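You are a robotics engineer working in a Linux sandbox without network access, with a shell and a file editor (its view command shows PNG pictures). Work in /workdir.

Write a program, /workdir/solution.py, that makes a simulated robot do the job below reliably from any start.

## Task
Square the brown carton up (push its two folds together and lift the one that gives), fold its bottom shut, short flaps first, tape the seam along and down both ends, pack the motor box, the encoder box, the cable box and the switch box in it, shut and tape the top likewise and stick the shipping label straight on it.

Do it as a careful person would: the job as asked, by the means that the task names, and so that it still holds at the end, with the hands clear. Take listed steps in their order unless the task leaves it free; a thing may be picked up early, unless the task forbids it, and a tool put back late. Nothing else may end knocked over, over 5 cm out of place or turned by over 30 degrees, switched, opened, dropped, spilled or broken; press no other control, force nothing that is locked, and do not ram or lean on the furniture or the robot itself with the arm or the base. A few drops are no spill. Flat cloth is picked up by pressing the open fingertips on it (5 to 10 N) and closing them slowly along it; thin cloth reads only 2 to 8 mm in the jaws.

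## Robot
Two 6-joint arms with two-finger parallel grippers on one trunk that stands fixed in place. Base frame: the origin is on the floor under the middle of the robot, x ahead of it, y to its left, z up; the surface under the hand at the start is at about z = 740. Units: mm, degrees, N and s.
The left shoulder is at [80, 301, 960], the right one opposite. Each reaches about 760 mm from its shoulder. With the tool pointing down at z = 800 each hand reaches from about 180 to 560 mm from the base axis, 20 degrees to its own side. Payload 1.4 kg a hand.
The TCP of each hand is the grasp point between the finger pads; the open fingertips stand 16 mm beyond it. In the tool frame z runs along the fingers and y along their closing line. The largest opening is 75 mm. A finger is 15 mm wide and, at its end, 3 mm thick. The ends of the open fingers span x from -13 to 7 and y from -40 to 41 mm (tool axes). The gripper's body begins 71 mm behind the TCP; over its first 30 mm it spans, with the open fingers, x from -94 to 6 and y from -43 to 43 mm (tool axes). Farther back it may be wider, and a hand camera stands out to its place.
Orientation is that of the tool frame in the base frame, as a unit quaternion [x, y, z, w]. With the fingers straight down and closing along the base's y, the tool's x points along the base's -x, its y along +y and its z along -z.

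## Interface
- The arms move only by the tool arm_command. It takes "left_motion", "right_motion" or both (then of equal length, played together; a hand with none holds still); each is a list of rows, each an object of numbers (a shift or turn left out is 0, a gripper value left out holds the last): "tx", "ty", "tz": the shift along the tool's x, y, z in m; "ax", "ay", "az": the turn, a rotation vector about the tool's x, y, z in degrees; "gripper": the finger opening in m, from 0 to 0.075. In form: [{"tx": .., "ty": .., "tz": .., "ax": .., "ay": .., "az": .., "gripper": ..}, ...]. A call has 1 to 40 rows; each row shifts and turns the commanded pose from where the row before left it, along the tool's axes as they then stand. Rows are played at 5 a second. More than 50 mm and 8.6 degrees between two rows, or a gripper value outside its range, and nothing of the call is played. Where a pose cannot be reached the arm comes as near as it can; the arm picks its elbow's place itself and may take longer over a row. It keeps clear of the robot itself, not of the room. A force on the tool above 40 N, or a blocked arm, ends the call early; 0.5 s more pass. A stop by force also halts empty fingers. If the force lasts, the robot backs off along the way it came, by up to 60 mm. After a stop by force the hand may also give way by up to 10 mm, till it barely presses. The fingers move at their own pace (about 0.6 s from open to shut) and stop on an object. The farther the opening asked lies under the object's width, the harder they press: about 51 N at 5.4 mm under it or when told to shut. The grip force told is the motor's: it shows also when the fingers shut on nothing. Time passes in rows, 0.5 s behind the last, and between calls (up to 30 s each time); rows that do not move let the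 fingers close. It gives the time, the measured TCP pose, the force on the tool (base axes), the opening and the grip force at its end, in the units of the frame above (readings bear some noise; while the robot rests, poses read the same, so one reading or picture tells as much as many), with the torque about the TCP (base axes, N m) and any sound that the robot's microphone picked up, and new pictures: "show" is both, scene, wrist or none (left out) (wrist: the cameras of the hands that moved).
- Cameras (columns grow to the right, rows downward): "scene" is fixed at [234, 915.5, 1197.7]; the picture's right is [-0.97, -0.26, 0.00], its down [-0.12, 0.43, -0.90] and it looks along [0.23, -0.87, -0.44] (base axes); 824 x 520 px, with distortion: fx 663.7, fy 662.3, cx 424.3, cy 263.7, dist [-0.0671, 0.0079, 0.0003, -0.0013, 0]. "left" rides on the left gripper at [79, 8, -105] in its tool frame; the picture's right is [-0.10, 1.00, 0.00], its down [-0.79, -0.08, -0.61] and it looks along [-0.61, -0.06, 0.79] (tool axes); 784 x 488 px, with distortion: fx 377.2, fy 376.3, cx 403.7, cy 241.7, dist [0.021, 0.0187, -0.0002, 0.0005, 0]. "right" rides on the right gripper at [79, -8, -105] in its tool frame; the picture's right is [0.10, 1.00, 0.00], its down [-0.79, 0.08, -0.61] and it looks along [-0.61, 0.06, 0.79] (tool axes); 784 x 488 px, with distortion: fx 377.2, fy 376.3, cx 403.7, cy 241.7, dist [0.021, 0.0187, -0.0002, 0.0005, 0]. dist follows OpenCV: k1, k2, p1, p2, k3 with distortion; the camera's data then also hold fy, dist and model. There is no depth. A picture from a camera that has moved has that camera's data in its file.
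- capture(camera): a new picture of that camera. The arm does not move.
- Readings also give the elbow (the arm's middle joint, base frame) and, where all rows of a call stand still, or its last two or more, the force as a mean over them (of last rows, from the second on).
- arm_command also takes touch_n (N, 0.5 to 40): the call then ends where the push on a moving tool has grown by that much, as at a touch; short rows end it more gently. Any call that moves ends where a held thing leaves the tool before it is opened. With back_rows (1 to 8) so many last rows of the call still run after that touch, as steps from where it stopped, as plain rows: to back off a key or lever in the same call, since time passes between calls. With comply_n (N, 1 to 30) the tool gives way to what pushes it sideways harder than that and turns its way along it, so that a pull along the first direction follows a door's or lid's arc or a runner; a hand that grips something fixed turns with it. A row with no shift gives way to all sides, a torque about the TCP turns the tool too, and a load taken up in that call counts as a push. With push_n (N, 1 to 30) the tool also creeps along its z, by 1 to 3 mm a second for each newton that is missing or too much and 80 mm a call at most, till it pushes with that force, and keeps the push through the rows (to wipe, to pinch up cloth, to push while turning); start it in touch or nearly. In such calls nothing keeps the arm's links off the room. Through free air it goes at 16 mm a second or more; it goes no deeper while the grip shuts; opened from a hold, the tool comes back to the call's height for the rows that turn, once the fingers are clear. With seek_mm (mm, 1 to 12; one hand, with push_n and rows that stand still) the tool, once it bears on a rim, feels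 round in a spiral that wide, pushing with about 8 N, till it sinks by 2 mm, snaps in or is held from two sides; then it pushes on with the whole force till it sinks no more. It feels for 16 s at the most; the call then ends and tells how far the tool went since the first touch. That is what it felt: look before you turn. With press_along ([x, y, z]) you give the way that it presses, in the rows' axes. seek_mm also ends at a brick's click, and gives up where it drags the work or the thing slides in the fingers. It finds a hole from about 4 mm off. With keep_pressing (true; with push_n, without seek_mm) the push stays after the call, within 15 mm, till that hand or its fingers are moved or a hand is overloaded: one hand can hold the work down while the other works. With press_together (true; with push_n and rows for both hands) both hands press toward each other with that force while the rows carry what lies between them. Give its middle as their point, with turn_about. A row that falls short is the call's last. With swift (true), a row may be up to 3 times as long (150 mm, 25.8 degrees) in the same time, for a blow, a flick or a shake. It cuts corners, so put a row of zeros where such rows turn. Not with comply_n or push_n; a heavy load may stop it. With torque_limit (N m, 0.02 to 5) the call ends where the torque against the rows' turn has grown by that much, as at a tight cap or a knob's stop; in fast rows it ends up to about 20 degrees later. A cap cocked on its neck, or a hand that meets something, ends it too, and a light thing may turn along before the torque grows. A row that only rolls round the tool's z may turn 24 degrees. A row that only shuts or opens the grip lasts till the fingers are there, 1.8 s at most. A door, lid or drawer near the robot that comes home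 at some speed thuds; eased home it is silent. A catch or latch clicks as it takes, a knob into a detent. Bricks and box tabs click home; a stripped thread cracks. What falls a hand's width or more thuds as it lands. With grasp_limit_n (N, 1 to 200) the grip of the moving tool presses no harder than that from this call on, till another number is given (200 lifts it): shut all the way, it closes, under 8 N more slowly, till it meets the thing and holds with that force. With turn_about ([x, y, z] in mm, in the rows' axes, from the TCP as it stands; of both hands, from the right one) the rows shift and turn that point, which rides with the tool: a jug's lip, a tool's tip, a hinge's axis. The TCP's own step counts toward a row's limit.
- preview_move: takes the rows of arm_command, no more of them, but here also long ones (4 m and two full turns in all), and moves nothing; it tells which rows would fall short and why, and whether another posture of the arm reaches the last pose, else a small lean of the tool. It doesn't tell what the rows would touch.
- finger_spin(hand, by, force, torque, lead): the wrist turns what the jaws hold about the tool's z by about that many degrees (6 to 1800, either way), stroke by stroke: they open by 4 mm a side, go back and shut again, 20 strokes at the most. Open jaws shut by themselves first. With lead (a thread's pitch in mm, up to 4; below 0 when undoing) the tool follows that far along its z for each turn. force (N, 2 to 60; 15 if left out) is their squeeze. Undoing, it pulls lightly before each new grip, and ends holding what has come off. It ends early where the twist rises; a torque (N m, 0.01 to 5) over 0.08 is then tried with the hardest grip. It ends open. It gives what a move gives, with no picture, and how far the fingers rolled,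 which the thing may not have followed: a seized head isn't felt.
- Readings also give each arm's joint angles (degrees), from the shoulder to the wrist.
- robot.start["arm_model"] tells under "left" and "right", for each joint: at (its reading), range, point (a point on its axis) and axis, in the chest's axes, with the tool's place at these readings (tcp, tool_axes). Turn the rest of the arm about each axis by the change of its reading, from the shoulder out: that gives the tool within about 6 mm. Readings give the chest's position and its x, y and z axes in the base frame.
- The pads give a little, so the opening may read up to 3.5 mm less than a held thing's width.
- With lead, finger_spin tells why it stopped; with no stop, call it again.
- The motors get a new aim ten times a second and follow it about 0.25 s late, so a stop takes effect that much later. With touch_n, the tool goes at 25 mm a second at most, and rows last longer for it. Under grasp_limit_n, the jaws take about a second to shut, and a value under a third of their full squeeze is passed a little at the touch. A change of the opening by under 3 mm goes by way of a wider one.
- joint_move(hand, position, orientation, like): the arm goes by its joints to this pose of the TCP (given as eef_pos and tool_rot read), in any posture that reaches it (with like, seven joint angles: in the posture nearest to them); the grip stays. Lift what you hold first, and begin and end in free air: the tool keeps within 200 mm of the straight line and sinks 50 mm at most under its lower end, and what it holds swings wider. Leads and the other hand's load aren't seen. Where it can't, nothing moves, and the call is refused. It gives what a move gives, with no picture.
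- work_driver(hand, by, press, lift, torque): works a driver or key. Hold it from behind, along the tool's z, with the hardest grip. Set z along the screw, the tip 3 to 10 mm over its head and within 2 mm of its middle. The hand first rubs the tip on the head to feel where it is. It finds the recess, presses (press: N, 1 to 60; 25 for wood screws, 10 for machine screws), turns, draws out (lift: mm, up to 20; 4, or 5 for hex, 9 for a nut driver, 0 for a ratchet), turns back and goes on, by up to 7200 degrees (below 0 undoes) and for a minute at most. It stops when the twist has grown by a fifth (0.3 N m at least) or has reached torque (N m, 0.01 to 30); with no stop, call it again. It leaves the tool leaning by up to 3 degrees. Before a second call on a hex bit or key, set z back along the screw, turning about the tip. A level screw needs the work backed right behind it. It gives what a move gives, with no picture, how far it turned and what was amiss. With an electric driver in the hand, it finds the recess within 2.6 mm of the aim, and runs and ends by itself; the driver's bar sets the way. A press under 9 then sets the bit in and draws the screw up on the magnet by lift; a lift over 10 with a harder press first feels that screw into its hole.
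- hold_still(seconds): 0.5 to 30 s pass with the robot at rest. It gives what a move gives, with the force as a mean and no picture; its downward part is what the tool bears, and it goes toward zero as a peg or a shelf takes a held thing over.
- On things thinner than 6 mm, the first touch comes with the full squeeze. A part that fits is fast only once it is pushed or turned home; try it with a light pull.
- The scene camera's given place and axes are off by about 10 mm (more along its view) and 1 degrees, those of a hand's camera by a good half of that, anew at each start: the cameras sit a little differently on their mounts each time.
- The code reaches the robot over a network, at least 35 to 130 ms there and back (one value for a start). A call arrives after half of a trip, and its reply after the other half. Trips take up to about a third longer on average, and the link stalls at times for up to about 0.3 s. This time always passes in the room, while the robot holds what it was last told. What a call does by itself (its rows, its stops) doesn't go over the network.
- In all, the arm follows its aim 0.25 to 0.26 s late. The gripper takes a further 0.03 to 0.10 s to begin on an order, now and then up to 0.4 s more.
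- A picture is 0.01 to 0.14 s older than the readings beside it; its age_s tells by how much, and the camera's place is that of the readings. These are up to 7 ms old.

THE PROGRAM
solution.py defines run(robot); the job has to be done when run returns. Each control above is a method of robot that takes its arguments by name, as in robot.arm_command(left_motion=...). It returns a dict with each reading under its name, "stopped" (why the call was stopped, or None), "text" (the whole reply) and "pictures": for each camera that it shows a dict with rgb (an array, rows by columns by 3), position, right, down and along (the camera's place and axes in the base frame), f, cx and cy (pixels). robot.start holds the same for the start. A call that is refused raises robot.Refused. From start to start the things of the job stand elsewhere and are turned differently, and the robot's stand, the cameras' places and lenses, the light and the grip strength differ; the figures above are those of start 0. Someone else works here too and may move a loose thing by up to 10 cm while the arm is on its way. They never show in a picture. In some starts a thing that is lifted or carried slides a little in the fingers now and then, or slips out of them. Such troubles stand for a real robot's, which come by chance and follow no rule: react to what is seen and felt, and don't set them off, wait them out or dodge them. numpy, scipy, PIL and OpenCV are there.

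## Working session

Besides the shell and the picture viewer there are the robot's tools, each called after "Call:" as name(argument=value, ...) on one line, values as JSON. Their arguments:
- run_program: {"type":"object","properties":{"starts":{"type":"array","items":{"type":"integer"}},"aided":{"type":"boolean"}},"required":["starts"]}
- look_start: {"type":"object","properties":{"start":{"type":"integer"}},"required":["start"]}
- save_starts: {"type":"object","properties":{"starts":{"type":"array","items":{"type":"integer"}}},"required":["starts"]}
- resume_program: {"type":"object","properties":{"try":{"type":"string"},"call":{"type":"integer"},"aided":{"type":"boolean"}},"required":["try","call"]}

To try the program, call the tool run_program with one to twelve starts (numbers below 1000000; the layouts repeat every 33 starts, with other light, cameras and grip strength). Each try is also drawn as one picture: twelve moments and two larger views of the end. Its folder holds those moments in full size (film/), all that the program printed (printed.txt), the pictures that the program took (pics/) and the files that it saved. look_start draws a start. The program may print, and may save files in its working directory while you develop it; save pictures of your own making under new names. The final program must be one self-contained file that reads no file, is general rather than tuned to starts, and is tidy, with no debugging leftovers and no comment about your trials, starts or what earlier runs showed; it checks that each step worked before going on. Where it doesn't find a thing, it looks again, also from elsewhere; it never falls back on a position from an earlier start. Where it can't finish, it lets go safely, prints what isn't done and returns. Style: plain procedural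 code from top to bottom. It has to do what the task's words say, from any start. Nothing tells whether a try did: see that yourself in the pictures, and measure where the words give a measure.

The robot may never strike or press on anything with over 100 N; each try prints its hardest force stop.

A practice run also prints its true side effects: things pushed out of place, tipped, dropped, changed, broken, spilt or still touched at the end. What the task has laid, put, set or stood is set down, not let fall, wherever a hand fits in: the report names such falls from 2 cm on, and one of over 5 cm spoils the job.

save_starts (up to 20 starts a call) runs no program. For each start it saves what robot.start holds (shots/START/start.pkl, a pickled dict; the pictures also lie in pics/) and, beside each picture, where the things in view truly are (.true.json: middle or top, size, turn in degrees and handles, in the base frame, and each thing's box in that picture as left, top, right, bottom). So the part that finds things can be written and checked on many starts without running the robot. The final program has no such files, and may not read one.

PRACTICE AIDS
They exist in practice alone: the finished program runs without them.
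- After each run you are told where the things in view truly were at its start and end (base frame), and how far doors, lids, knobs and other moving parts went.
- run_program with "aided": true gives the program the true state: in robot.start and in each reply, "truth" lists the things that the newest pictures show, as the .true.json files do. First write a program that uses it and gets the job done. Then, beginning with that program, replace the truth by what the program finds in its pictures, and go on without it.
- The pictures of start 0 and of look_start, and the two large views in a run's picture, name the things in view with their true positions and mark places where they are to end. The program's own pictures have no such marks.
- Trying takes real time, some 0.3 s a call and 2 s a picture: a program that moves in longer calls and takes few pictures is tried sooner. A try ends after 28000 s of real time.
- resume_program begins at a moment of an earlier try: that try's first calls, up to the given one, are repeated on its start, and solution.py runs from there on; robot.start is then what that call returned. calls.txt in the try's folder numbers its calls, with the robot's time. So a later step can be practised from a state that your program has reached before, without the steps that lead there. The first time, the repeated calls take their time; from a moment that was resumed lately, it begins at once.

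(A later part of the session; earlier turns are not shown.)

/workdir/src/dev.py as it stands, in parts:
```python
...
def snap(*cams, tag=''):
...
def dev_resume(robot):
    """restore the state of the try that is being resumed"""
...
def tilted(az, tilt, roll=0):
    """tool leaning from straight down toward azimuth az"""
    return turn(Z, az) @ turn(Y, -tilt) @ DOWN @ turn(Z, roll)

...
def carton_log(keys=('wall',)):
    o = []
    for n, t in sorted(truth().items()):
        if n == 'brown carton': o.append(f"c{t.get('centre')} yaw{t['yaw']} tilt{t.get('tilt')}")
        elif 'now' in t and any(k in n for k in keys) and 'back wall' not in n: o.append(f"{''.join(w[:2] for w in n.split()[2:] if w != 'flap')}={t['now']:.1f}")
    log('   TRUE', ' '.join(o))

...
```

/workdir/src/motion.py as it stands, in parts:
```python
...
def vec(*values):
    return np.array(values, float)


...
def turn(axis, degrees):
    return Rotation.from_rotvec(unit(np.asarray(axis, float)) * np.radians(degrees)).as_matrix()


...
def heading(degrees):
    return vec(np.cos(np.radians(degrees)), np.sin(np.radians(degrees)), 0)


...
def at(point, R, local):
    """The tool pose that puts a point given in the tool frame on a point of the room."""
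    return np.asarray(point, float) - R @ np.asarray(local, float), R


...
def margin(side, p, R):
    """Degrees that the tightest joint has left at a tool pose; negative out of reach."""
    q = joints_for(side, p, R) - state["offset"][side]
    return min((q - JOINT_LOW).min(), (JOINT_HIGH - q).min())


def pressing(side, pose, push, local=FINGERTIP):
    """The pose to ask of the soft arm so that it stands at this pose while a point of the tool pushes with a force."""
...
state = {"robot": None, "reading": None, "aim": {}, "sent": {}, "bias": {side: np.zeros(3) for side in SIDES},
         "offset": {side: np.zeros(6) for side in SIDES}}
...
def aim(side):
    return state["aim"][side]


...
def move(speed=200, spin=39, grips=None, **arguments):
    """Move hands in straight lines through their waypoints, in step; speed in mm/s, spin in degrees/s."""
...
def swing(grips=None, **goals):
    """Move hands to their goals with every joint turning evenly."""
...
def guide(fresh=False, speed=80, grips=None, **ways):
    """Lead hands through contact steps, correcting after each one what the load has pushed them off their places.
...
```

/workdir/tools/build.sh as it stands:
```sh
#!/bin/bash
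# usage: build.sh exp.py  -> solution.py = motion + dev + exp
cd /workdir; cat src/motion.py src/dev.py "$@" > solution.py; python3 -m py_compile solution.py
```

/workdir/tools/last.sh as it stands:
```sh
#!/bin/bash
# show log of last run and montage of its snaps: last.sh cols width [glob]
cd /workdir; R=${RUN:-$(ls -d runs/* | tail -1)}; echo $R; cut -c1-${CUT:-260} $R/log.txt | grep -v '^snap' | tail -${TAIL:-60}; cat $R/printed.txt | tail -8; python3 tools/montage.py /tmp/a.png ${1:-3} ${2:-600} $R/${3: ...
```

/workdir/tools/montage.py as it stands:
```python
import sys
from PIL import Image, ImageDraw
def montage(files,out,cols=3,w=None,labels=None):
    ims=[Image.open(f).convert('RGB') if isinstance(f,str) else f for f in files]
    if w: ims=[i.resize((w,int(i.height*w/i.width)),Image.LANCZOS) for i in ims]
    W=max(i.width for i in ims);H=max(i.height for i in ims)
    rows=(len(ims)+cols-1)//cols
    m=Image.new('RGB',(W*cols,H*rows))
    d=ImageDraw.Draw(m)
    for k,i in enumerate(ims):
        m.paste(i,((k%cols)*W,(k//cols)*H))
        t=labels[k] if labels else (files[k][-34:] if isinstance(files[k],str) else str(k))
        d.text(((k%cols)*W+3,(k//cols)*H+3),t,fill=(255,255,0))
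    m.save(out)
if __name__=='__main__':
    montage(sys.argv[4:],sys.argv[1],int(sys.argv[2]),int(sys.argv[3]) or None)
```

View /tmp/a.png

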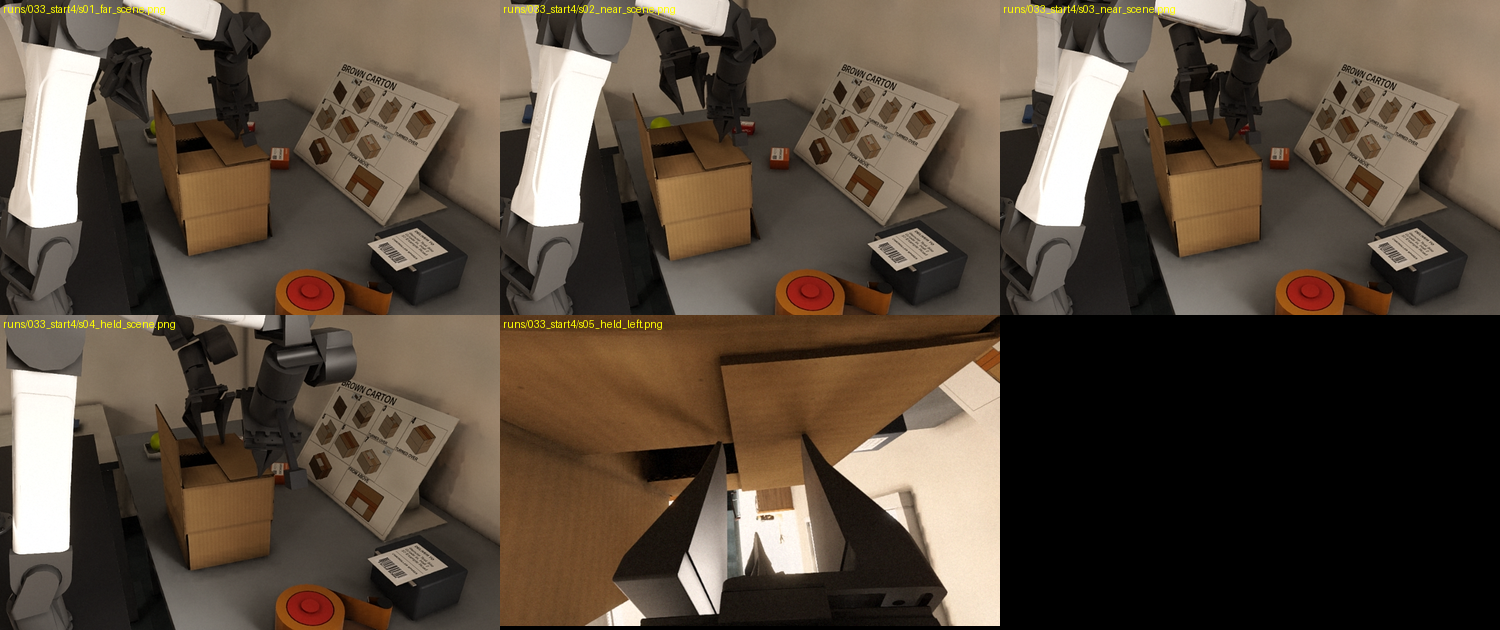

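```bash
cd /workdir; cat > exp/e20.py <<'E'
def run(robot):
    dev_resume(robot); rb=state['robot']
    c=vec(382.5,1,927.5); u=heading(-92); fwd=np.cross(Z,u)
    def P(s,a,R,du,r=60,gap=5,f=0,w=0,extra=0):
        side='left' if s>0 else 'right'
        n=fwd*s; t=np.radians(a); out=(-np.cos(t)*n+np.sin(t)*Z)
        p=c+du*u-86.5*n+r*(np.sin(t)*n+np.cos(t)*Z)+gap*out+n*w/2
        return pressing(side,at(p,R,(0,0,13)),-f*out+extra)
    F=lambda a: 8*min(1,(a+2)/17)
    far=lambda **k: P(-1,90,tilted(90,35,15),22,r=53,gap=2,**k)
    near=lambda a,**k: P(1,a,tilted(-88,42,0),-45,**{'w':44,'gap':3,'r':66,**k})
    swing(left=near(0,r=115,gap=15),grips={'left':44})
    move(left=near(0,gap=15))
    for a in (0,8,16,26,38,50,65,80):
        move(left=near(a,f=F(a)),right=far(f=18,extra=-fwd*F(a)*np.cos(np.radians(a))),speed=80)
        snap('scene',tag='near'); carton_log(('bottom flap','top flap'))
    move(left=near(90,f=20,gap=2),speed=60)
    move(right=[far(),(far()[0]+50*Z,far()[1])],speed=100)
    p,R=aim('right'); move(right=(p+vec(0,-200,0),R))
    snap('scene','left',tag='held'); carton_log(('wall','bottom flap'))
E
tools/build.sh exp/e20.py
```

```text
(no output)
```

Call:
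resume_program(try="032_start4", call=62, aided=true)

```text
start 4: the program ran to its end; ended at 96 s after 23 calls; force stops 0; side effects: spares carton back bottom is still touched; spares carton front bottom is still touched; picture: runs/034_start4/film.png
truly, at the start (base frame, mm): brown carton middle [430.0, 105.0, 742.0], turned -90.0 degrees; motor box middle [492.0, 329.0, 760.0], turned -51.0 degrees; brown carton inside top [385.0, 105.0, 828.0], turned -90.0 degrees; encoder box middle [512.0, 459.0, 757.0], turned -89.0 degrees; cable box middle [634.0, 184.0, 754.0], turned -118.0 degrees; switch box middle [625.0, 440.0, 755.0], turned 146.0 degrees; shipping label middle [625.0, -335.0, 815.0], turned -90.0 degrees; tennis ball middle [360.0, 500.0, 777.0], turned -90.0 degrees; brown carton back bottom flap middle [336.0, -65.0, 752.0], turned to 0.0 degrees (shut 90.0, open 0.0); brown carton right bottom flap middle [340.0, -100.0, 745.0], turned to -0.0 degrees (shut 90.0, open 0.0); white dish middle [360.0, 500.0, 751.0], turned -90.0 degrees; brown carton back wall middle [430.0, -65.0, 752.0], turned to 178.0 degrees (shut 90.0, open 0.0); brown carton front bottom flap middle [336.0, 105.0, 742.0], turned to 0.0 degrees (shut 90.0, open 0.0); brown carton right wall middle [430.0, -100.0, 745.0], turned to 2.0 degrees (shut 90.0, open 0.0); blue shorts middle [26.0, 643.0, 766.0], its own corners (two of the hem, then the upper outer ends) [[76.0, 628.0, 741.0], [-6.0, 598.0, 741.0], [-17.0, 655.0, 761.0], [-9.0, 674.0, 741.0]], the middle of its top edge [-56.0, 623.0, 759.0], 28% lying open; brown carton left bottom flap middle [340.0, 140.0, 749.0], turned to 0.0 degrees (shut 90.0, open 0.0)
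truly, at the end (base frame, mm): brown carton middle [297.0, 4.0, 876.0], turned -92.0 degrees; brown carton inside top [384.0, 1.0, 921.0], turned -92.0 degrees; cable box middle [634.0, 184.0, 754.0], turned -118.0 degrees; switch box middle [625.0, 440.0, 755.0], turned 146.0 degrees; shipping label middle [625.0, -335.0, 815.0], turned -90.0 degrees; brown carton left bottom flap middle [385.0, 77.0, 922.0], turned to 91.5 degrees (shut 90.0, open 0.0); brown carton front bottom flap middle [341.0, 2.0, 927.0], turned to 90.3 degrees (shut 90.0, open 0.0); brown carton back bottom flap middle [428.0, -7.0, 927.0], turned to 90.3 degrees (shut 90.0, open 0.0); brown carton left wall middle [388.0, 120.0, 876.0], turned to 87.7 degrees (shut 90.0, open 0.0); brown carton back wall middle [471.0, -8.0, 876.0], turned to 92.3 degrees (shut 90.0, open 0.0); brown carton right bottom flap middle [383.0, -81.0, 921.0], turned to 92.4 degrees (shut 90.0, open 0.0); brown carton right wall middle [380.0, -124.0, 876.0], turned to 87.7 degrees (shut 90.0, open 0.0); brown carton front top flap middle [298.0, 4.0, 783.0], turned to 0.6 degrees (shut 90.0, open 0.0); brown carton back top flap middle [469.0, -8.0, 783.0], turned to 2.4 degrees (shut 90.0, open 0.0); brown carton right top flap middle [380.0, -124.0, 786.0], turned to -0.0 degrees (shut 90.0, open 0.0); red tape gun middle [394.0, -356.0, 769.0], turned 10.0 degrees
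truly, parts that move: brown carton back bottom flap turns from 90 (shut) to 0 (open) degrees: 0 at the start, 0 to 90.4 on the way, 90.3 at the end; brown carton right bottom flap turns from 90 (shut) to 0 (open) degrees: -0 at the start, -0 to 92.4 on the way, 92.4 at the end; brown carton back wall turns from 90 (shut) to 0 (open) degrees: 178 at the start, 89.6 to 178 on the way, 92.3 at the end; brown carton front bottom flap turns from 90 (shut) to 0 (open) degrees: 0 at the start, 0 to 90.3 on the way, 90.3 at the end; brown carton right wall turns from 90 (shut) to 0 (open) degrees: 2 at the start, 2 to 90.4 on the way, 87.7 at the end; brown carton left bottom flap turns from 90 (shut) to 0 (open) degrees: 0 at the start, 0 to 91.6 on the way, 91.5 at the end; brown carton left wall turns from 90 (shut) to 0 (open) degrees: 90.4 at the start, 87.7 to 90.4 on the way, 87.7 at the end; brown carton left top flap turns from 90 (shut) to 0 (open) degrees: 0 at the start, 0 to 0 on the way, -0 at the end
```

```bash
cd /workdir; CUT=200 tools/last.sh 5 330
```

```text
runs/034_start4
resumed /workdir/runs/032_start4/states.pkl 62
#63 t=80.9 rt=3  L[ 304.6   57.6 1052.6] e[0.3 0.1 0.4] F[-3.8  0.5 -2.9] w43.7 
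#64 t=81.9 rt=5  L[ 306.9   57.  1002.4] e[ 2.6 -0.4 -0.7] F[ 2.5 -1.5  1.7] w43.7 
#65 t=82.8 rt=7  L[ 322.3   57.7 1004.3] e[ 0.1  1.1 -0.4] F[-2.6 -0.6 -1.3] w43.7 R[414.1 -33.9 938.1] e[33.5 32.8 61.1] F[ 1.1  0.1 19.1] w0.0 
   TRUE c[296.0, 4.0, 876.0] yaw-92.0 tilt90 babo=90.3 bato=1.8 frbo=1.0 frto=1.2 lebo=91.5 leto=-0.0 ribo=90.1 rito=-0.0
#67 t=83.9 rt=10  L[ 334.5   57.7 1004.6] e[-19.3   1.3  -4.6] F[-5.   1.  -0.8] w44.1 R[412.  -33.9 937.2] e[56.9 33.6 58.6] F[ 4.1 -0.7 17.5] w0.0 
   TRUE c[296.0, 4.0, 876.0] yaw-92.0 tilt90 babo=90.3 bato=1.6 frbo=8.7 frto=1.5 lebo=91.5 leto=-0.0 ribo=90.1 rito=-0.0
#69 t=85.0 rt=14  L[ 343.8   57.8 1002.8] e[-36.1  -1.3  -5.6] F[-2.4  1.3  4.1] w44.3 R[409.5 -34.7 935.4] e[74.6 33.7 53.8] F[ 5.1  0.2 17.3] w0.0 
   TRUE c[296.0, 4.0, 876.0] yaw-92.0 tilt90 babo=90.3 bato=1.5 frbo=16.7 frto=1.5 lebo=91.5 leto=-0.0 ribo=90.1 rito=-0.0
#71 t=85.9 rt=17  L[ 351.2   57.5 1000.1] e[-34.9  -4.3   2.1] F[-5.  -0.5  4. ] w44.3 R[409.8 -34.5 935.4] e[71.7 33.8 54.5] F[ 5.5 -0.2 17.5] w0.0 
   TRUE c[296.0, 4.0, 876.0] yaw-92.0 tilt90 babo=90.3 bato=1.5 frbo=23.4 frto=1.5 lebo=91.5 leto=-0.0 ribo=90.1 rito=-0.0
#73 t=87.0 rt=19  L[361.5  57.8 993.9] e[-29.2  -6.9  10.6] F[-6.4  0.4  3.2] w44.3 R[410.5 -34.8 935.9] e[66.4 33.2 55.9] F[ 6.1  1.7 17.8] w0.0 
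   TRUE c[296.0, 4.0, 876.0] yaw-92.0 tilt90 babo=90.3 bato=1.5 frbo=34.1 frto=1.5 lebo=91.5 leto=-0.0 ribo=90.1 rito=-0.0
#75 t=88.0 rt=22  L[373.   57.4 982.8] e[-18.6  -9.8  16. ] F[-4.9  0.5  5.6] w43.9 R[412.  -33.9 937.5] e[60.1 33.8 58.5] F[ 3.5 -2.1 17.6] w0.0 
   TRUE c[296.0, 4.0, 876.0] yaw-92.0 tilt90 babo=90.3 bato=1.5 frbo=49.0 frto=1.5 lebo=91.5 leto=-0.0 ribo=90.1 rito=-0.0
#77 t=89.0 rt=25  L[376.7  58.8 964.7] e[-10.9 -11.   19.7] F[-2.6  0.2  6.9] w43.9 R[412.8 -34.4 937.3] e[49.  32.8 59.5] F[ 1.5  0.1 17.2] w0.0 
   TRUE c[296.0, 4.0, 876.0] yaw-92.0 tilt90 babo=90.3 bato=1.5 frbo=65.1 frto=1.5 lebo=91.5 leto=-0.0 ribo=90.1 rito=-0.0
#79 t=90.1 rt=28  L[381.   58.8 946.4] e[  2.8 -13.   23. ] F[-0.7 -0.5  6. ] w43.7 R[413.6 -34.1 937.9] e[36.1 32.7 60.8] F[-0.7 -0.8 16.9] w0.0 
   TRUE c[296.0, 4.0, 876.0] yaw-92.0 tilt90 babo=90.3 bato=1.6 frbo=84.6 frto=1.5 lebo=91.5 leto=-0.0 ribo=90.1 rito=-0.0
#81 t=92.0 rt=33  L[378.4  60.8 937.7] e[ 37.7 -42.   66.7] F[-0.9 -0.7 21.2] w43.7 
#82 t=94.2 rt=38  R[414.9 -31.5 987.5] e[-0.3 -1.9 -2.7] F[-4.  -1.9 -1.7] w0.0 
#83 t=95.8 rt=41  R[ 415.9 -229.5  991. ] e[0.7 0.1 0.9] F[0.  1.1 0.7] w0.0 
   TRUE c[297.0, 4.0, 876.0] yaw-92.0 tilt90 babo=90.3 frbo=90.3 lebo=91.5 lewa=87.7 ribo=92.4 riwa=87.7
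```

View /tmp/a.png

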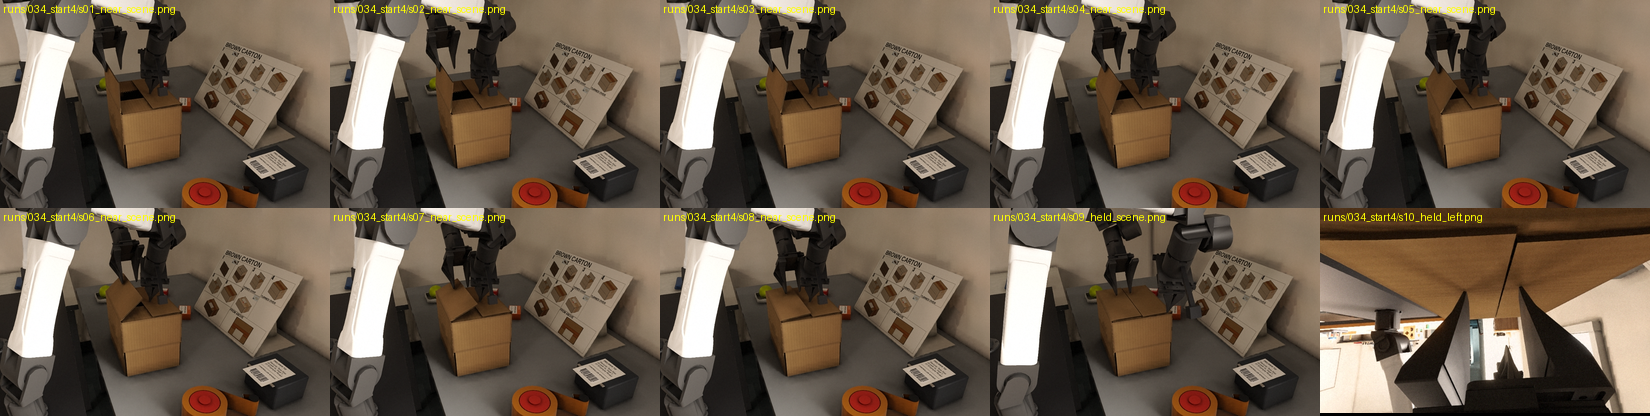

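```bash
cd /workdir
cat tools/iks2.py | head -70; ls runs/*/ | grep -i gun | head -20
```

```text
from iksearch import *
import iksearch
from scipy.optimize import differential_evolution
for name,tops,f0,f1 in [('both',(848,932),12,47),('top',(848,),3,55),('top narrow',(848,),12,47),('bottom',(932,),12,47)]:
    iksearch.PATH=[(-140,-45,f0),(-132,0,f0),(-40,12,25),(120,12,f1),(132,-50,f1),(135,-50,33)]
    f=lambda x:-min(margin('right',*p) for top in tops for p in poses(x[:2],x[2],top,x[3],x[4]))
    for seed in (0,1):
        r=differential_evolution(f,[(270,520),(-300,200),(0,360),(-45,52),(-40,35)],seed=seed,maxiter=40,popsize=15,polish=False)
        print(name,round(-r.fun),r.x)
s06_gun_right.pkl
s06_gun_right.png
s01_gun_right.pkl
s01_gun_right.png
s02_gun_right.pkl
s02_gun_right.png
s03_gun_right.pkl
s03_gun_right.png
s04_gun_right.pkl
s04_gun_right.png
s05_gun_right.pkl
s05_gun_right.png
s06_gun_right.pkl
s06_gun_right.png
```

```bash
cd /workdir; cat tools/iksearch.py | head -60; ls runs/004_start0 runs/003_start0 | head -70 | tr '\n' ' '
```

```text
import sys; sys.path.insert(0,'/workdir/src')
from motion import *
np.set_printoptions(precision=0, suppress=True, linewidth=200)
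def gun_to_tool(tau,a0,flip=False,dn=-8):
    z=np.sin(np.radians(tau))*X-np.cos(np.radians(tau))*Z; y=-Y if flip else Y
    return vec(a0,0,dn)-vec(235,-33.5,0), np.column_stack([np.cross(y,z),y,z])
def gunR(t,phi):
    c,s=np.cos(np.radians(phi)),np.sin(np.radians(phi)); a=-c*Z-s*t; b=s*Z-c*t
    return np.column_stack([a,b,np.cross(a,b)])
PATH=[(-150,-50,3),(-132,0,3),(-120,12,5),(-40,12,25),(40,12,45),(120,12,55),(132,-55,55),(140,-55,30)]
def poses(c,psi,top,tau,a0,flip=False):
    t=heading(psi); gp,gR=gun_to_tool(tau,a0,flip)
    return [(vec(c[0],c[1],top+h)+s*t+gunR(t,phi)@gp, gunR(t,phi)@gR) for s,h,phi in PATH]
if __name__=='__main__':
  for flip in [False,True]:
    for tau in [0,15,30,45]:
      for psi in range(60,301,20):
        best=[]
        for cx in range(280,521,40):
          for cy in range(-200,161,40):
            m=min(margin('right',*p) for top in (848,932) for p in poses((cx,cy),psi,top,tau,20,flip))
            best.append((m,cx,cy))
        best.sort(reverse=True)
        if best[0][0]>0: print(flip,tau,psi,[(round(m),x,y) for m,x,y in best[:4]],sum(b[0]>3 for b in best))
runs/003_start0: calls.txt film film.png pics printed.txt solution.py  runs/004_start0: calls.txt film film.png log.txt pics printed.txt s01_cal_right.pkl s01_cal_right.png s02_cal_right.pkl s02_cal_right.png s03_cal_right.pkl s03_cal_right.png s04_cal_right.pkl s04_cal_right.png s05_cal_right.pkl s05_cal_right.png s06_gun_right.pkl s06_gun_right.png s07_hand_left.pkl s07_hand_left.png s08_hand_left.pkl s08_hand_left.png s09_hand_left.pkl s09_hand_left.png s10_hand_left.pkl s10_hand_left.png s11_hand_right.pkl s11_hand_right.png s12_hand_left.pkl s12_hand_left.png solution.py 
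```

```bash
cd /workdir; ls runs/*/*gun*.png; python3 tools/montage.py /tmp/a.png 3 600 runs/005_start4/*gun*.png runs/006_start4/*gun*.png 2>/dev/null || python3 tools/montage.py /tmp/a.png 3 600 $(ls runs/*/*gun*.png | head -6)
```

```text
runs/004_start0/s06_gun_right.png
runs/006_start4/s01_gun_right.png
runs/006_start4/s02_gun_right.png
runs/006_start4/s03_gun_right.png
runs/006_start4/s04_gun_right.png
runs/006_start4/s05_gun_right.png
runs/006_start4/s06_gun_right.png
```

View /tmp/a.png

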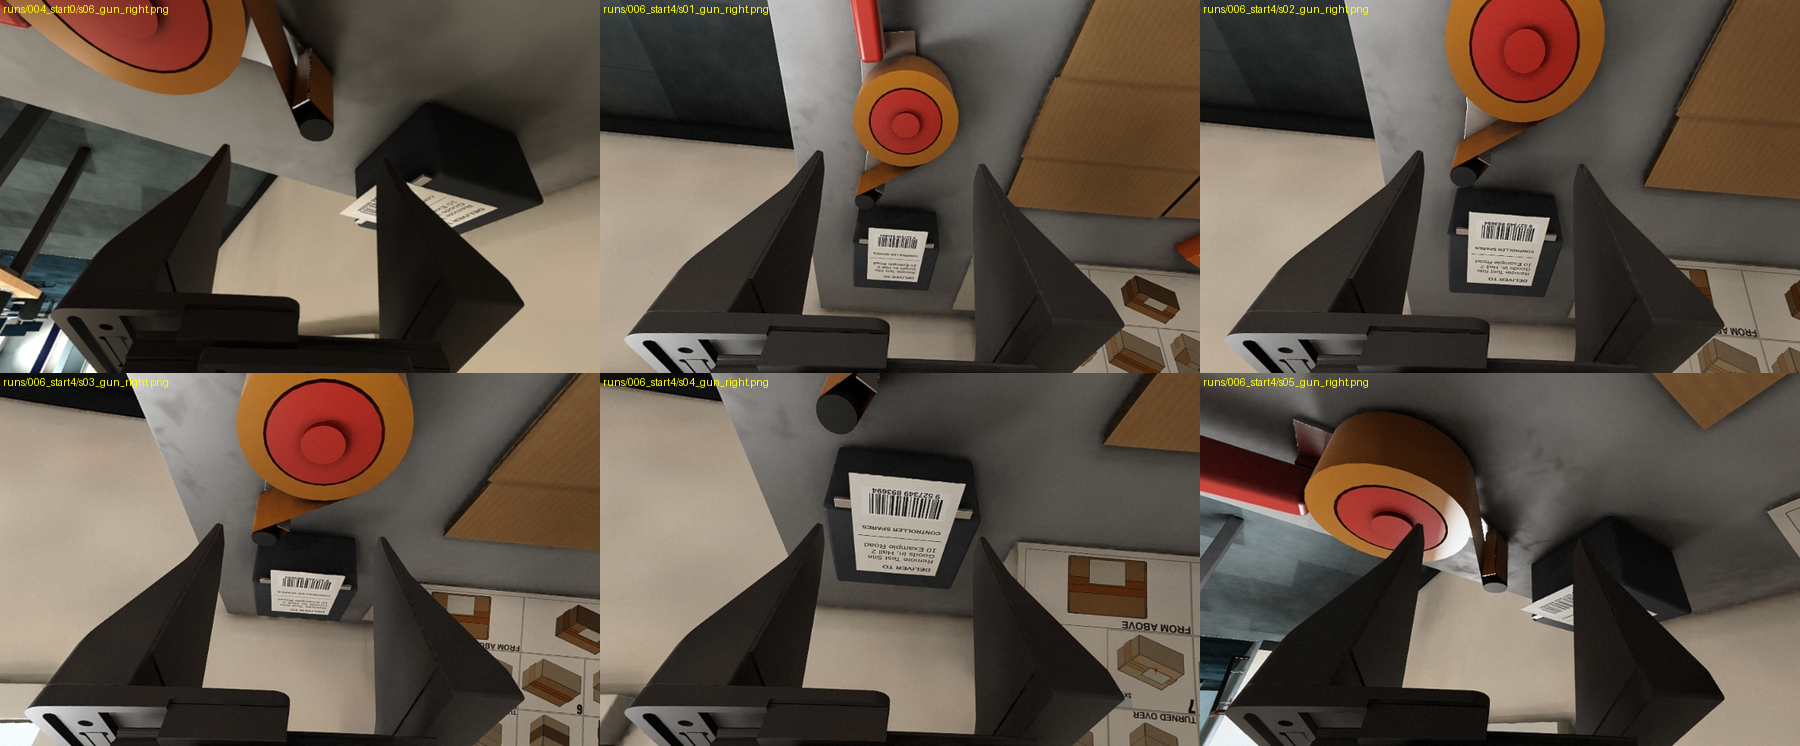

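```bash
cd /workdir; cat > /tmp/t.py <<'E'
exec(open('/workdir/tools/body.py').read())
def gunR(t,phi):
    c,s=np.cos(np.radians(phi)),np.sin(np.radians(phi)); a=-c*Z-s*t; b=s*Z-c*t
    return np.column_stack([a,b,np.cross(a,b)])
def hold(tau,a0): return vec(a0-235,33.5,-9), turn(Y,-tau)@np.diag([1.,-1,-1])
def poses(c,psi,top,tau,a0,f1):
    t=heading(psi); gp,gR=hold(tau,a0)
    PATH=[(-160,-60,3),(-136,0,3),(-40,14,10),(120,14,f1-10),(136,0,f1),(136,-60,f1),(140,-60,f1-20)]
    return [(vec(c[0],c[1],top+h)+s*t+gunR(t,phi)@gp, gunR(t,phi)@gR) for s,h,phi in PATH]
for f1 in (50,25):
 for psi in (90,100,110,120):
  for tau in (-15,0,15):
    print(f1,psi,tau,[[round(min(margin('right',*p) for top in (848,930) for p in poses((cx,cy),psi,top,tau,50,f1))) for cy in (-120,-80,-40,0)] for cx in (350,390,430)])
E
python3 /tmp/t.py
```

```text
50 90 -15 [[-54, -52, -46, -42], [-35, -35, -33, -31], [-26, -26, -25, -24]]
50 90 0 [[-3, -3, 0, -13], [3, 4, 6, -21], [11, 12, 2, -31]]
50 90 15 [[-9, -44, -81, -121], [-3, -35, -70, -108], [-4, -35, -68, -105]]
50 100 -15 [[-38, -37, -35, -32], [-28, -27, -26, -24], [-21, -20, -19, -18]]
50 100 0 [[2, 2, 3, 7], [10, 10, 11, 14], [18, 18, 19, 18]]
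50 100 15 [[12, 11, -23, -56], [15, 14, -18, -50], [19, 18, -20, -51]]
50 110 -15 [[-31, -29, -28, -25], [-23, -22, -21, -19], [-17, -16, -15, -13]]
50 110 0 [[10, 9, 10, 12], [18, 18, 18, 20], [21, 21, 21, 21]]
50 110 15 [[16, 15, 15, -7], [20, 19, 18, -5], [25, 23, 22, -7]]
50 120 -15 [[-27, -25, -22, -20], [-20, -18, -16, -14], [-13, -12, -10, -9]]
50 120 0 [[12, 18, 18, 19], [13, 18, 21, 21], [14, 19, 23, 24]]
50 120 15 [[20, 20, 20, 19], [25, 24, 24, 24], [30, 29, 28, 28]]
25 90 -15 [[-54, -52, -46, -42], [-35, -35, -33, -31], [-26, -26, -25, -24]]
25 90 0 [[-3, -3, 0, 4], [3, 4, 6, 10], [11, 12, 14, 17]]
25 90 15 [[11, 12, -8, -38], [16, 17, -7, -36], [23, 23, -12, -40]]
25 100 -15 [[-38, -37, -35, -32], [-28, -27, -26, -24], [-21, -20, -19, -18]]
25 100 0 [[2, 2, 3, 7], [10, 10, 11, 14], [18, 18, 19, 20]]
25 100 15 [[15, 15, 16, 15], [22, 22, 23, 12], [29, 29, 28, -4]]
25 110 -15 [[-31, -29, -28, -25], [-23, -22, -21, -19], [-17, -16, -15, -13]]
25 110 0 [[10, 9, 10, 12], [18, 18, 18, 20], [21, 21, 21, 21]]
25 110 15 [[22, 21, 22, 24], [29, 28, 29, 29], [37, 37, 35, 33]]
25 120 -15 [[-28, -25, -22, -20], [-22, -18, -16, -14], [-17, -13, -10, -9]]
25 120 0 [[14, 18, 18, 19], [18, 21, 21, 21], [20, 22, 23, 24]]
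25 120 15 [[26, 29, 29, 30], [30, 37, 37, 37], [34, 42, 43, 42]]
```

```bash
cd /workdir; ls; cat src/motion.py
```

```text
__pycache__
exp
pics
runs
shots
solution.py
src
start0
tools
import numpy as np
import cv2
from scipy.optimize import least_squares
from scipy.spatial.transform import Rotation

# ---------------------------------------------------------------- geometry

X, Y, Z = np.eye(3)
DOWN = np.diag([-1.0, 1.0, -1.0])
TABLE = 740.0
SIDES = ("left", "right")
SIGN = {"left": 1.0, "right": -1.0}
OTHER = {"left": "right", "right": "left"}


class Failed(Exception):
    """A step of the job did not work and cannot be put right."""


def vec(*values):
    return np.array(values, float)


def unit(v):
    return v / np.linalg.norm(v)


def turn(axis, degrees):
    return Rotation.from_rotvec(unit(np.asarray(axis, float)) * np.radians(degrees)).as_matrix()


def rotvec(R):
    return np.degrees(Rotation.from_matrix(R).as_rotvec())


def from_rotvec(degrees):
    return Rotation.from_rotvec(np.radians(degrees)).as_matrix()


def heading(degrees):
    return vec(np.cos(np.radians(degrees)), np.sin(np.radians(degrees)), 0)


def bearing(v):
    return np.degrees(np.arctan2(v[1], v[0]))


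def wrap(degrees, period=360.0):
    return (degrees + period / 2) % period - period / 2


def tool(along, camera_side):
    """Tool orientation with the fingers along one direction and the camera toward another."""
    z = unit(np.asarray(along, float))
    x = unit(camera_side - z * np.dot(camera_side, z))
    return np.column_stack([x, np.cross(z, x), z])


def at(point, R, local):
    """The tool pose that puts a point given in the tool frame on a point of the room."""
    return np.asarray(point, float) - R @ np.asarray(local, float), R


# ---------------------------------------------------------------- arm model

SHOULDER = {"left": vec(60, 300, 960), "right": vec(60, -300, 960)}
UPPER_ARM, FOREARM, FOREARM_BEND, WRIST_LINK, HAND, TCP_OFFSET = 264.0, 252.2, 13.75, 74.0, 166.3, 44.0
FINGERTIP = vec(0, 0, 13)
JOINT_LOW = vec(-148, -88, 16, -88, -88, -118)
JOINT_HIGH = vec(148, 118, 175, 88, 88, 118)
JOINT_STIFFNESS = vec(80, 80, 80, 10, 10, 10)  # N m per radian


def joints_for(side, p, R):
    """Azimuth, shoulder, elbow, pitch, yaw and roll for a tool pose; the elbow goes under its limit out of reach."""
    w = p - HAND * R[:, 2] - TCP_OFFSET * R[:, 0] - SHOULDER[side]
    azimuth = bearing(w)
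    out, across, z = heading(azimuth), heading(azimuth + 90), R[:, 2]
    slope = (np.arctan2(z @ out, z[2]) + np.pi / 4) % (2 * np.pi) - np.pi / 4
    x0 = np.cross(across, np.sin(slope) * out + np.cos(slope) * Z)
    roll = np.arctan2(R[:, 0] @ np.cross(z, x0), R[:, 0] @ x0)
    a = w @ out - 20 - WRIST_LINK * np.sin(slope)
    b = w[2] - WRIST_LINK * np.cos(slope)
    c = (a * a + b * b - UPPER_ARM ** 2 - FOREARM ** 2) / (2 * UPPER_ARM * FOREARM)
    bend = np.arccos(np.clip(c, -1, 1))
    shoulder = np.degrees(np.arctan2(a, b) - np.arctan2(FOREARM * np.sin(bend), UPPER_ARM + FOREARM * np.cos(bend)))
    elbow = np.degrees(bend) + FOREARM_BEND
    return vec(azimuth, shoulder, elbow - 100 * max(c - 1, 0), np.degrees(slope) - shoulder - elbow,
               np.degrees(np.arcsin(np.clip(z @ across, -1, 1))), np.degrees(roll))


def pose_for(side, q):
    def link(angle):
        return np.sin(np.radians(angle)) * heading(q[0]) + np.cos(np.radians(angle)) * Z

    slope = q[1] + q[2] + q[3]
    w = (SHOULDER[side] + 20 * heading(q[0]) + UPPER_ARM * link(q[1])
         + FOREARM * link(q[1] + q[2] - FOREARM_BEND) + WRIST_LINK * link(slope))
    R = turn(Z, q[0]) @ turn(Y, slope) @ turn(X, -q[4]) @ turn(Z, q[5])
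    return w + HAND * R[:, 2] + TCP_OFFSET * R[:, 0], R


def margin(side, p, R):
    """Degrees that the tightest joint has left at a tool pose; negative out of reach."""
    q = joints_for(side, p, R) - state["offset"][side]
    return min((q - JOINT_LOW).min(), (JOINT_HIGH - q).min())


def pressing(side, pose, push, local=FINGERTIP):
    """The pose to ask of the soft arm so that it stands at this pose while a point of the tool pushes with a force."""
    check_reach(side, [pose])
    q = joints_for(side, *pose)
    places = [p + R @ local for p, R in (pose_for(side, q + step) for step in np.r_[np.zeros((1, 6)), 0.01 * np.eye(6)])]
    torques = (np.array(places[1:]) - places[0]) @ push / 1000 / np.radians(0.01)
    return pose_for(side, q + np.degrees(torques / JOINT_STIFFNESS))


# ---------------------------------------------------------------- motion

state = {"robot": None, "reading": None, "aim": {}, "sent": {}, "bias": {side: np.zeros(3) for side in SIDES},
         "offset": {side: np.zeros(6) for side in SIDES}}


def read_pose(side):
    r = state["reading"]
    return np.array(r[side + "_eef_pos"], float), Rotation.from_quat(r[side + "_tool_rot"]).as_matrix()


def read_joints(side):
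    a, s = state["reading"][side + "_joint angles"], SIGN[side]
    return vec(-s * a[0], a[1], a[3], a[4], s * (a[5] - 90), -s * a[6])


def measured(side):
    """Where the tool truly is: the motors' readings, corrected by the calibrated joint offsets."""
    return pose_for(side, read_joints(side) + state["offset"][side])


def resync(side):
    state["aim"][side], state["sent"][side] = measured(side), read_pose(side)


def opening(side):
    return state["reading"][side + "_gripper_width"]


def force(side):
    r = state["reading"]
    return np.array(r.get(side + "_mean force", r[side + "_wrist_force"]), float)


def aim(side):
    return state["aim"][side]


def begin(robot):
    state["robot"], state["reading"] = robot, robot.start
    for side in SIDES:
        state["offset"][side] = np.zeros(6)
        resync(side)


def between(a, b, t):
    return a[0] + t * (b[0] - a[0]), a[1] @ from_rotvec(t * rotvec(a[1].T @ b[1]))


def check_reach(side, poses):
    for p, R in poses:
        if margin(side, p, R) < -6:
            raise Failed(f"the {side} hand cannot reach {np.round(p)}")


def play(paths, grips=None, **options):
    """Play one pose per row for each hand in paths; returns why the robot stopped, or None."""
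    for side, path in paths.items():
        check_reach(side, path)
    count = len(next(iter(paths.values())))
    for first in range(0, count, 40):
        motions = {}
        for side, path in paths.items():
            rows, (p, R) = [], state["sent"][side]
            for pose in path[first:first + 40]:
                p2, R2 = pose_for(side, joints_for(side, *pose) - state["offset"][side])
                step = np.r_[R.T @ (p2 - p) / 1000, rotvec(R.T @ R2)]
                rows.append(dict(zip(("tx", "ty", "tz", "ax", "ay", "az"), map(float, step))))
                p, R = p2, R2
            if grips and side in grips:
                rows[0]["gripper"] = float(np.clip(grips[side], 0, 75)) / 1000
            motions[side + "_motion"] = rows
            state["aim"][side], state["sent"][side] = pose, (p, R)
        state["reading"] = state["robot"].arm_command(**motions, **options)
        why = state["reading"]["stopped"] or ("out of reach" if "out of reach" in state["reading"]["text"] else None)
        if why:
            for side in paths:
                resync(side)
            return why
    return None


def move(speed=200, spin=39, grips=None, **arguments):
    """Move hands in straight lines through their waypoints, in step; speed in mm/s, spin in degrees/s."""
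    ways = {side: arguments.pop(side) for side in SIDES if side in arguments}
    ways = {side: [aim(side)] + (way if isinstance(way, list) else [way]) for side, way in ways.items()}
    paths = {side: [] for side in ways}
    for k in range(1, max(map(len, ways.values()))):
        legs = {side: (way[min(k - 1, len(way) - 1)], way[min(k, len(way) - 1)]) for side, way in ways.items()}
        seconds = max(max(np.linalg.norm(b[0] - a[0]) / speed, np.linalg.norm(rotvec(a[1].T @ b[1])) / spin)
                      for a, b in legs.values())
        count = max(1, int(np.ceil(seconds * 5)))
        for side, (a, b) in legs.items():
            paths[side] += [between(a, b, (i + 1) / count) for i in range(count)]
    return play(paths, grips, **arguments)


def swing(grips=None, **goals):
    """Move hands to their goals with every joint turning evenly."""
    for side, goal in goals.items():
        check_reach(side, [goal])
    ends = {side: (joints_for(side, *aim(side)), joints_for(side, *goal)) for side, goal in goals.items()}
    ways = {side: [pose_for(side, a + (b - a) * t) for t in np.linspace(0, 1, 61)[1:-1]] + [goals[side]]
            for side, (a, b) in ends.items()}
    paths, last = {side: [] for side in ways}, {side: aim(side) for side in ways}
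    for k in range(60):
        far = k == 59 or any(np.linalg.norm(way[k + 1][0] - last[side][0]) > 45
                             or np.linalg.norm(rotvec(last[side][1].T @ way[k + 1][1])) > 7.8 for side, way in ways.items())
        if far:
            for side, way in ways.items():
                paths[side].append(way[k])
                last[side] = way[k]
    return move(speed=232, spin=40.5, grips=grips, **paths)


def contact(pose, push=(0, 0, 0), local=FINGERTIP, yields=None):
    """One step of guided work: the tool's pose, the force at its working point, and the axis left to that force."""
    held = np.eye(3) if yields is None else np.eye(3) - np.outer(yields, yields)
    return pose, np.asarray(push, float), np.asarray(local, float), held


def guide(fresh=False, speed=80, grips=None, **ways):
    """Lead hands through contact steps, correcting after each one what the load has pushed them off their places.

    Returns how far each hand's working point stayed behind its last step."""
    lag = {}
    for side in ways:
        if fresh:
            state["bias"][side] = np.zeros(3)
    for k in range(max(map(len, ways.values()))):
        steps = {side: way[min(k, len(way) - 1)] for side, way in ways.items()}
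        goals = {}
        for side, (pose, push, local, held) in steps.items():
            state["bias"][side] = held @ state["bias"][side]
            p, R = pressing(side, pose, push, local)
            goals[side] = p + state["bias"][side], R
        why = move(speed=speed, grips=grips, **goals)
        if why:
            raise Failed(why)
        for side, (pose, push, local, held) in steps.items():
            p, R = measured(side)
            lag[side] = pose[0] + pose[1] @ local - p - R @ local
            bias = state["bias"][side] + 0.8 * held @ lag[side]
            state["bias"][side] = bias * min(1, 40 / max(np.linalg.norm(bias), 1))
    return lag


def grip(rows=1, **widths):
    options = {key: widths.pop(key) for key in list(widths) if key not in SIDES}
    return play({side: [aim(side)] * rows for side in widths}, widths, **options)


def picture(camera):
    return state["robot"].capture(camera=camera)["pictures"][camera]
```

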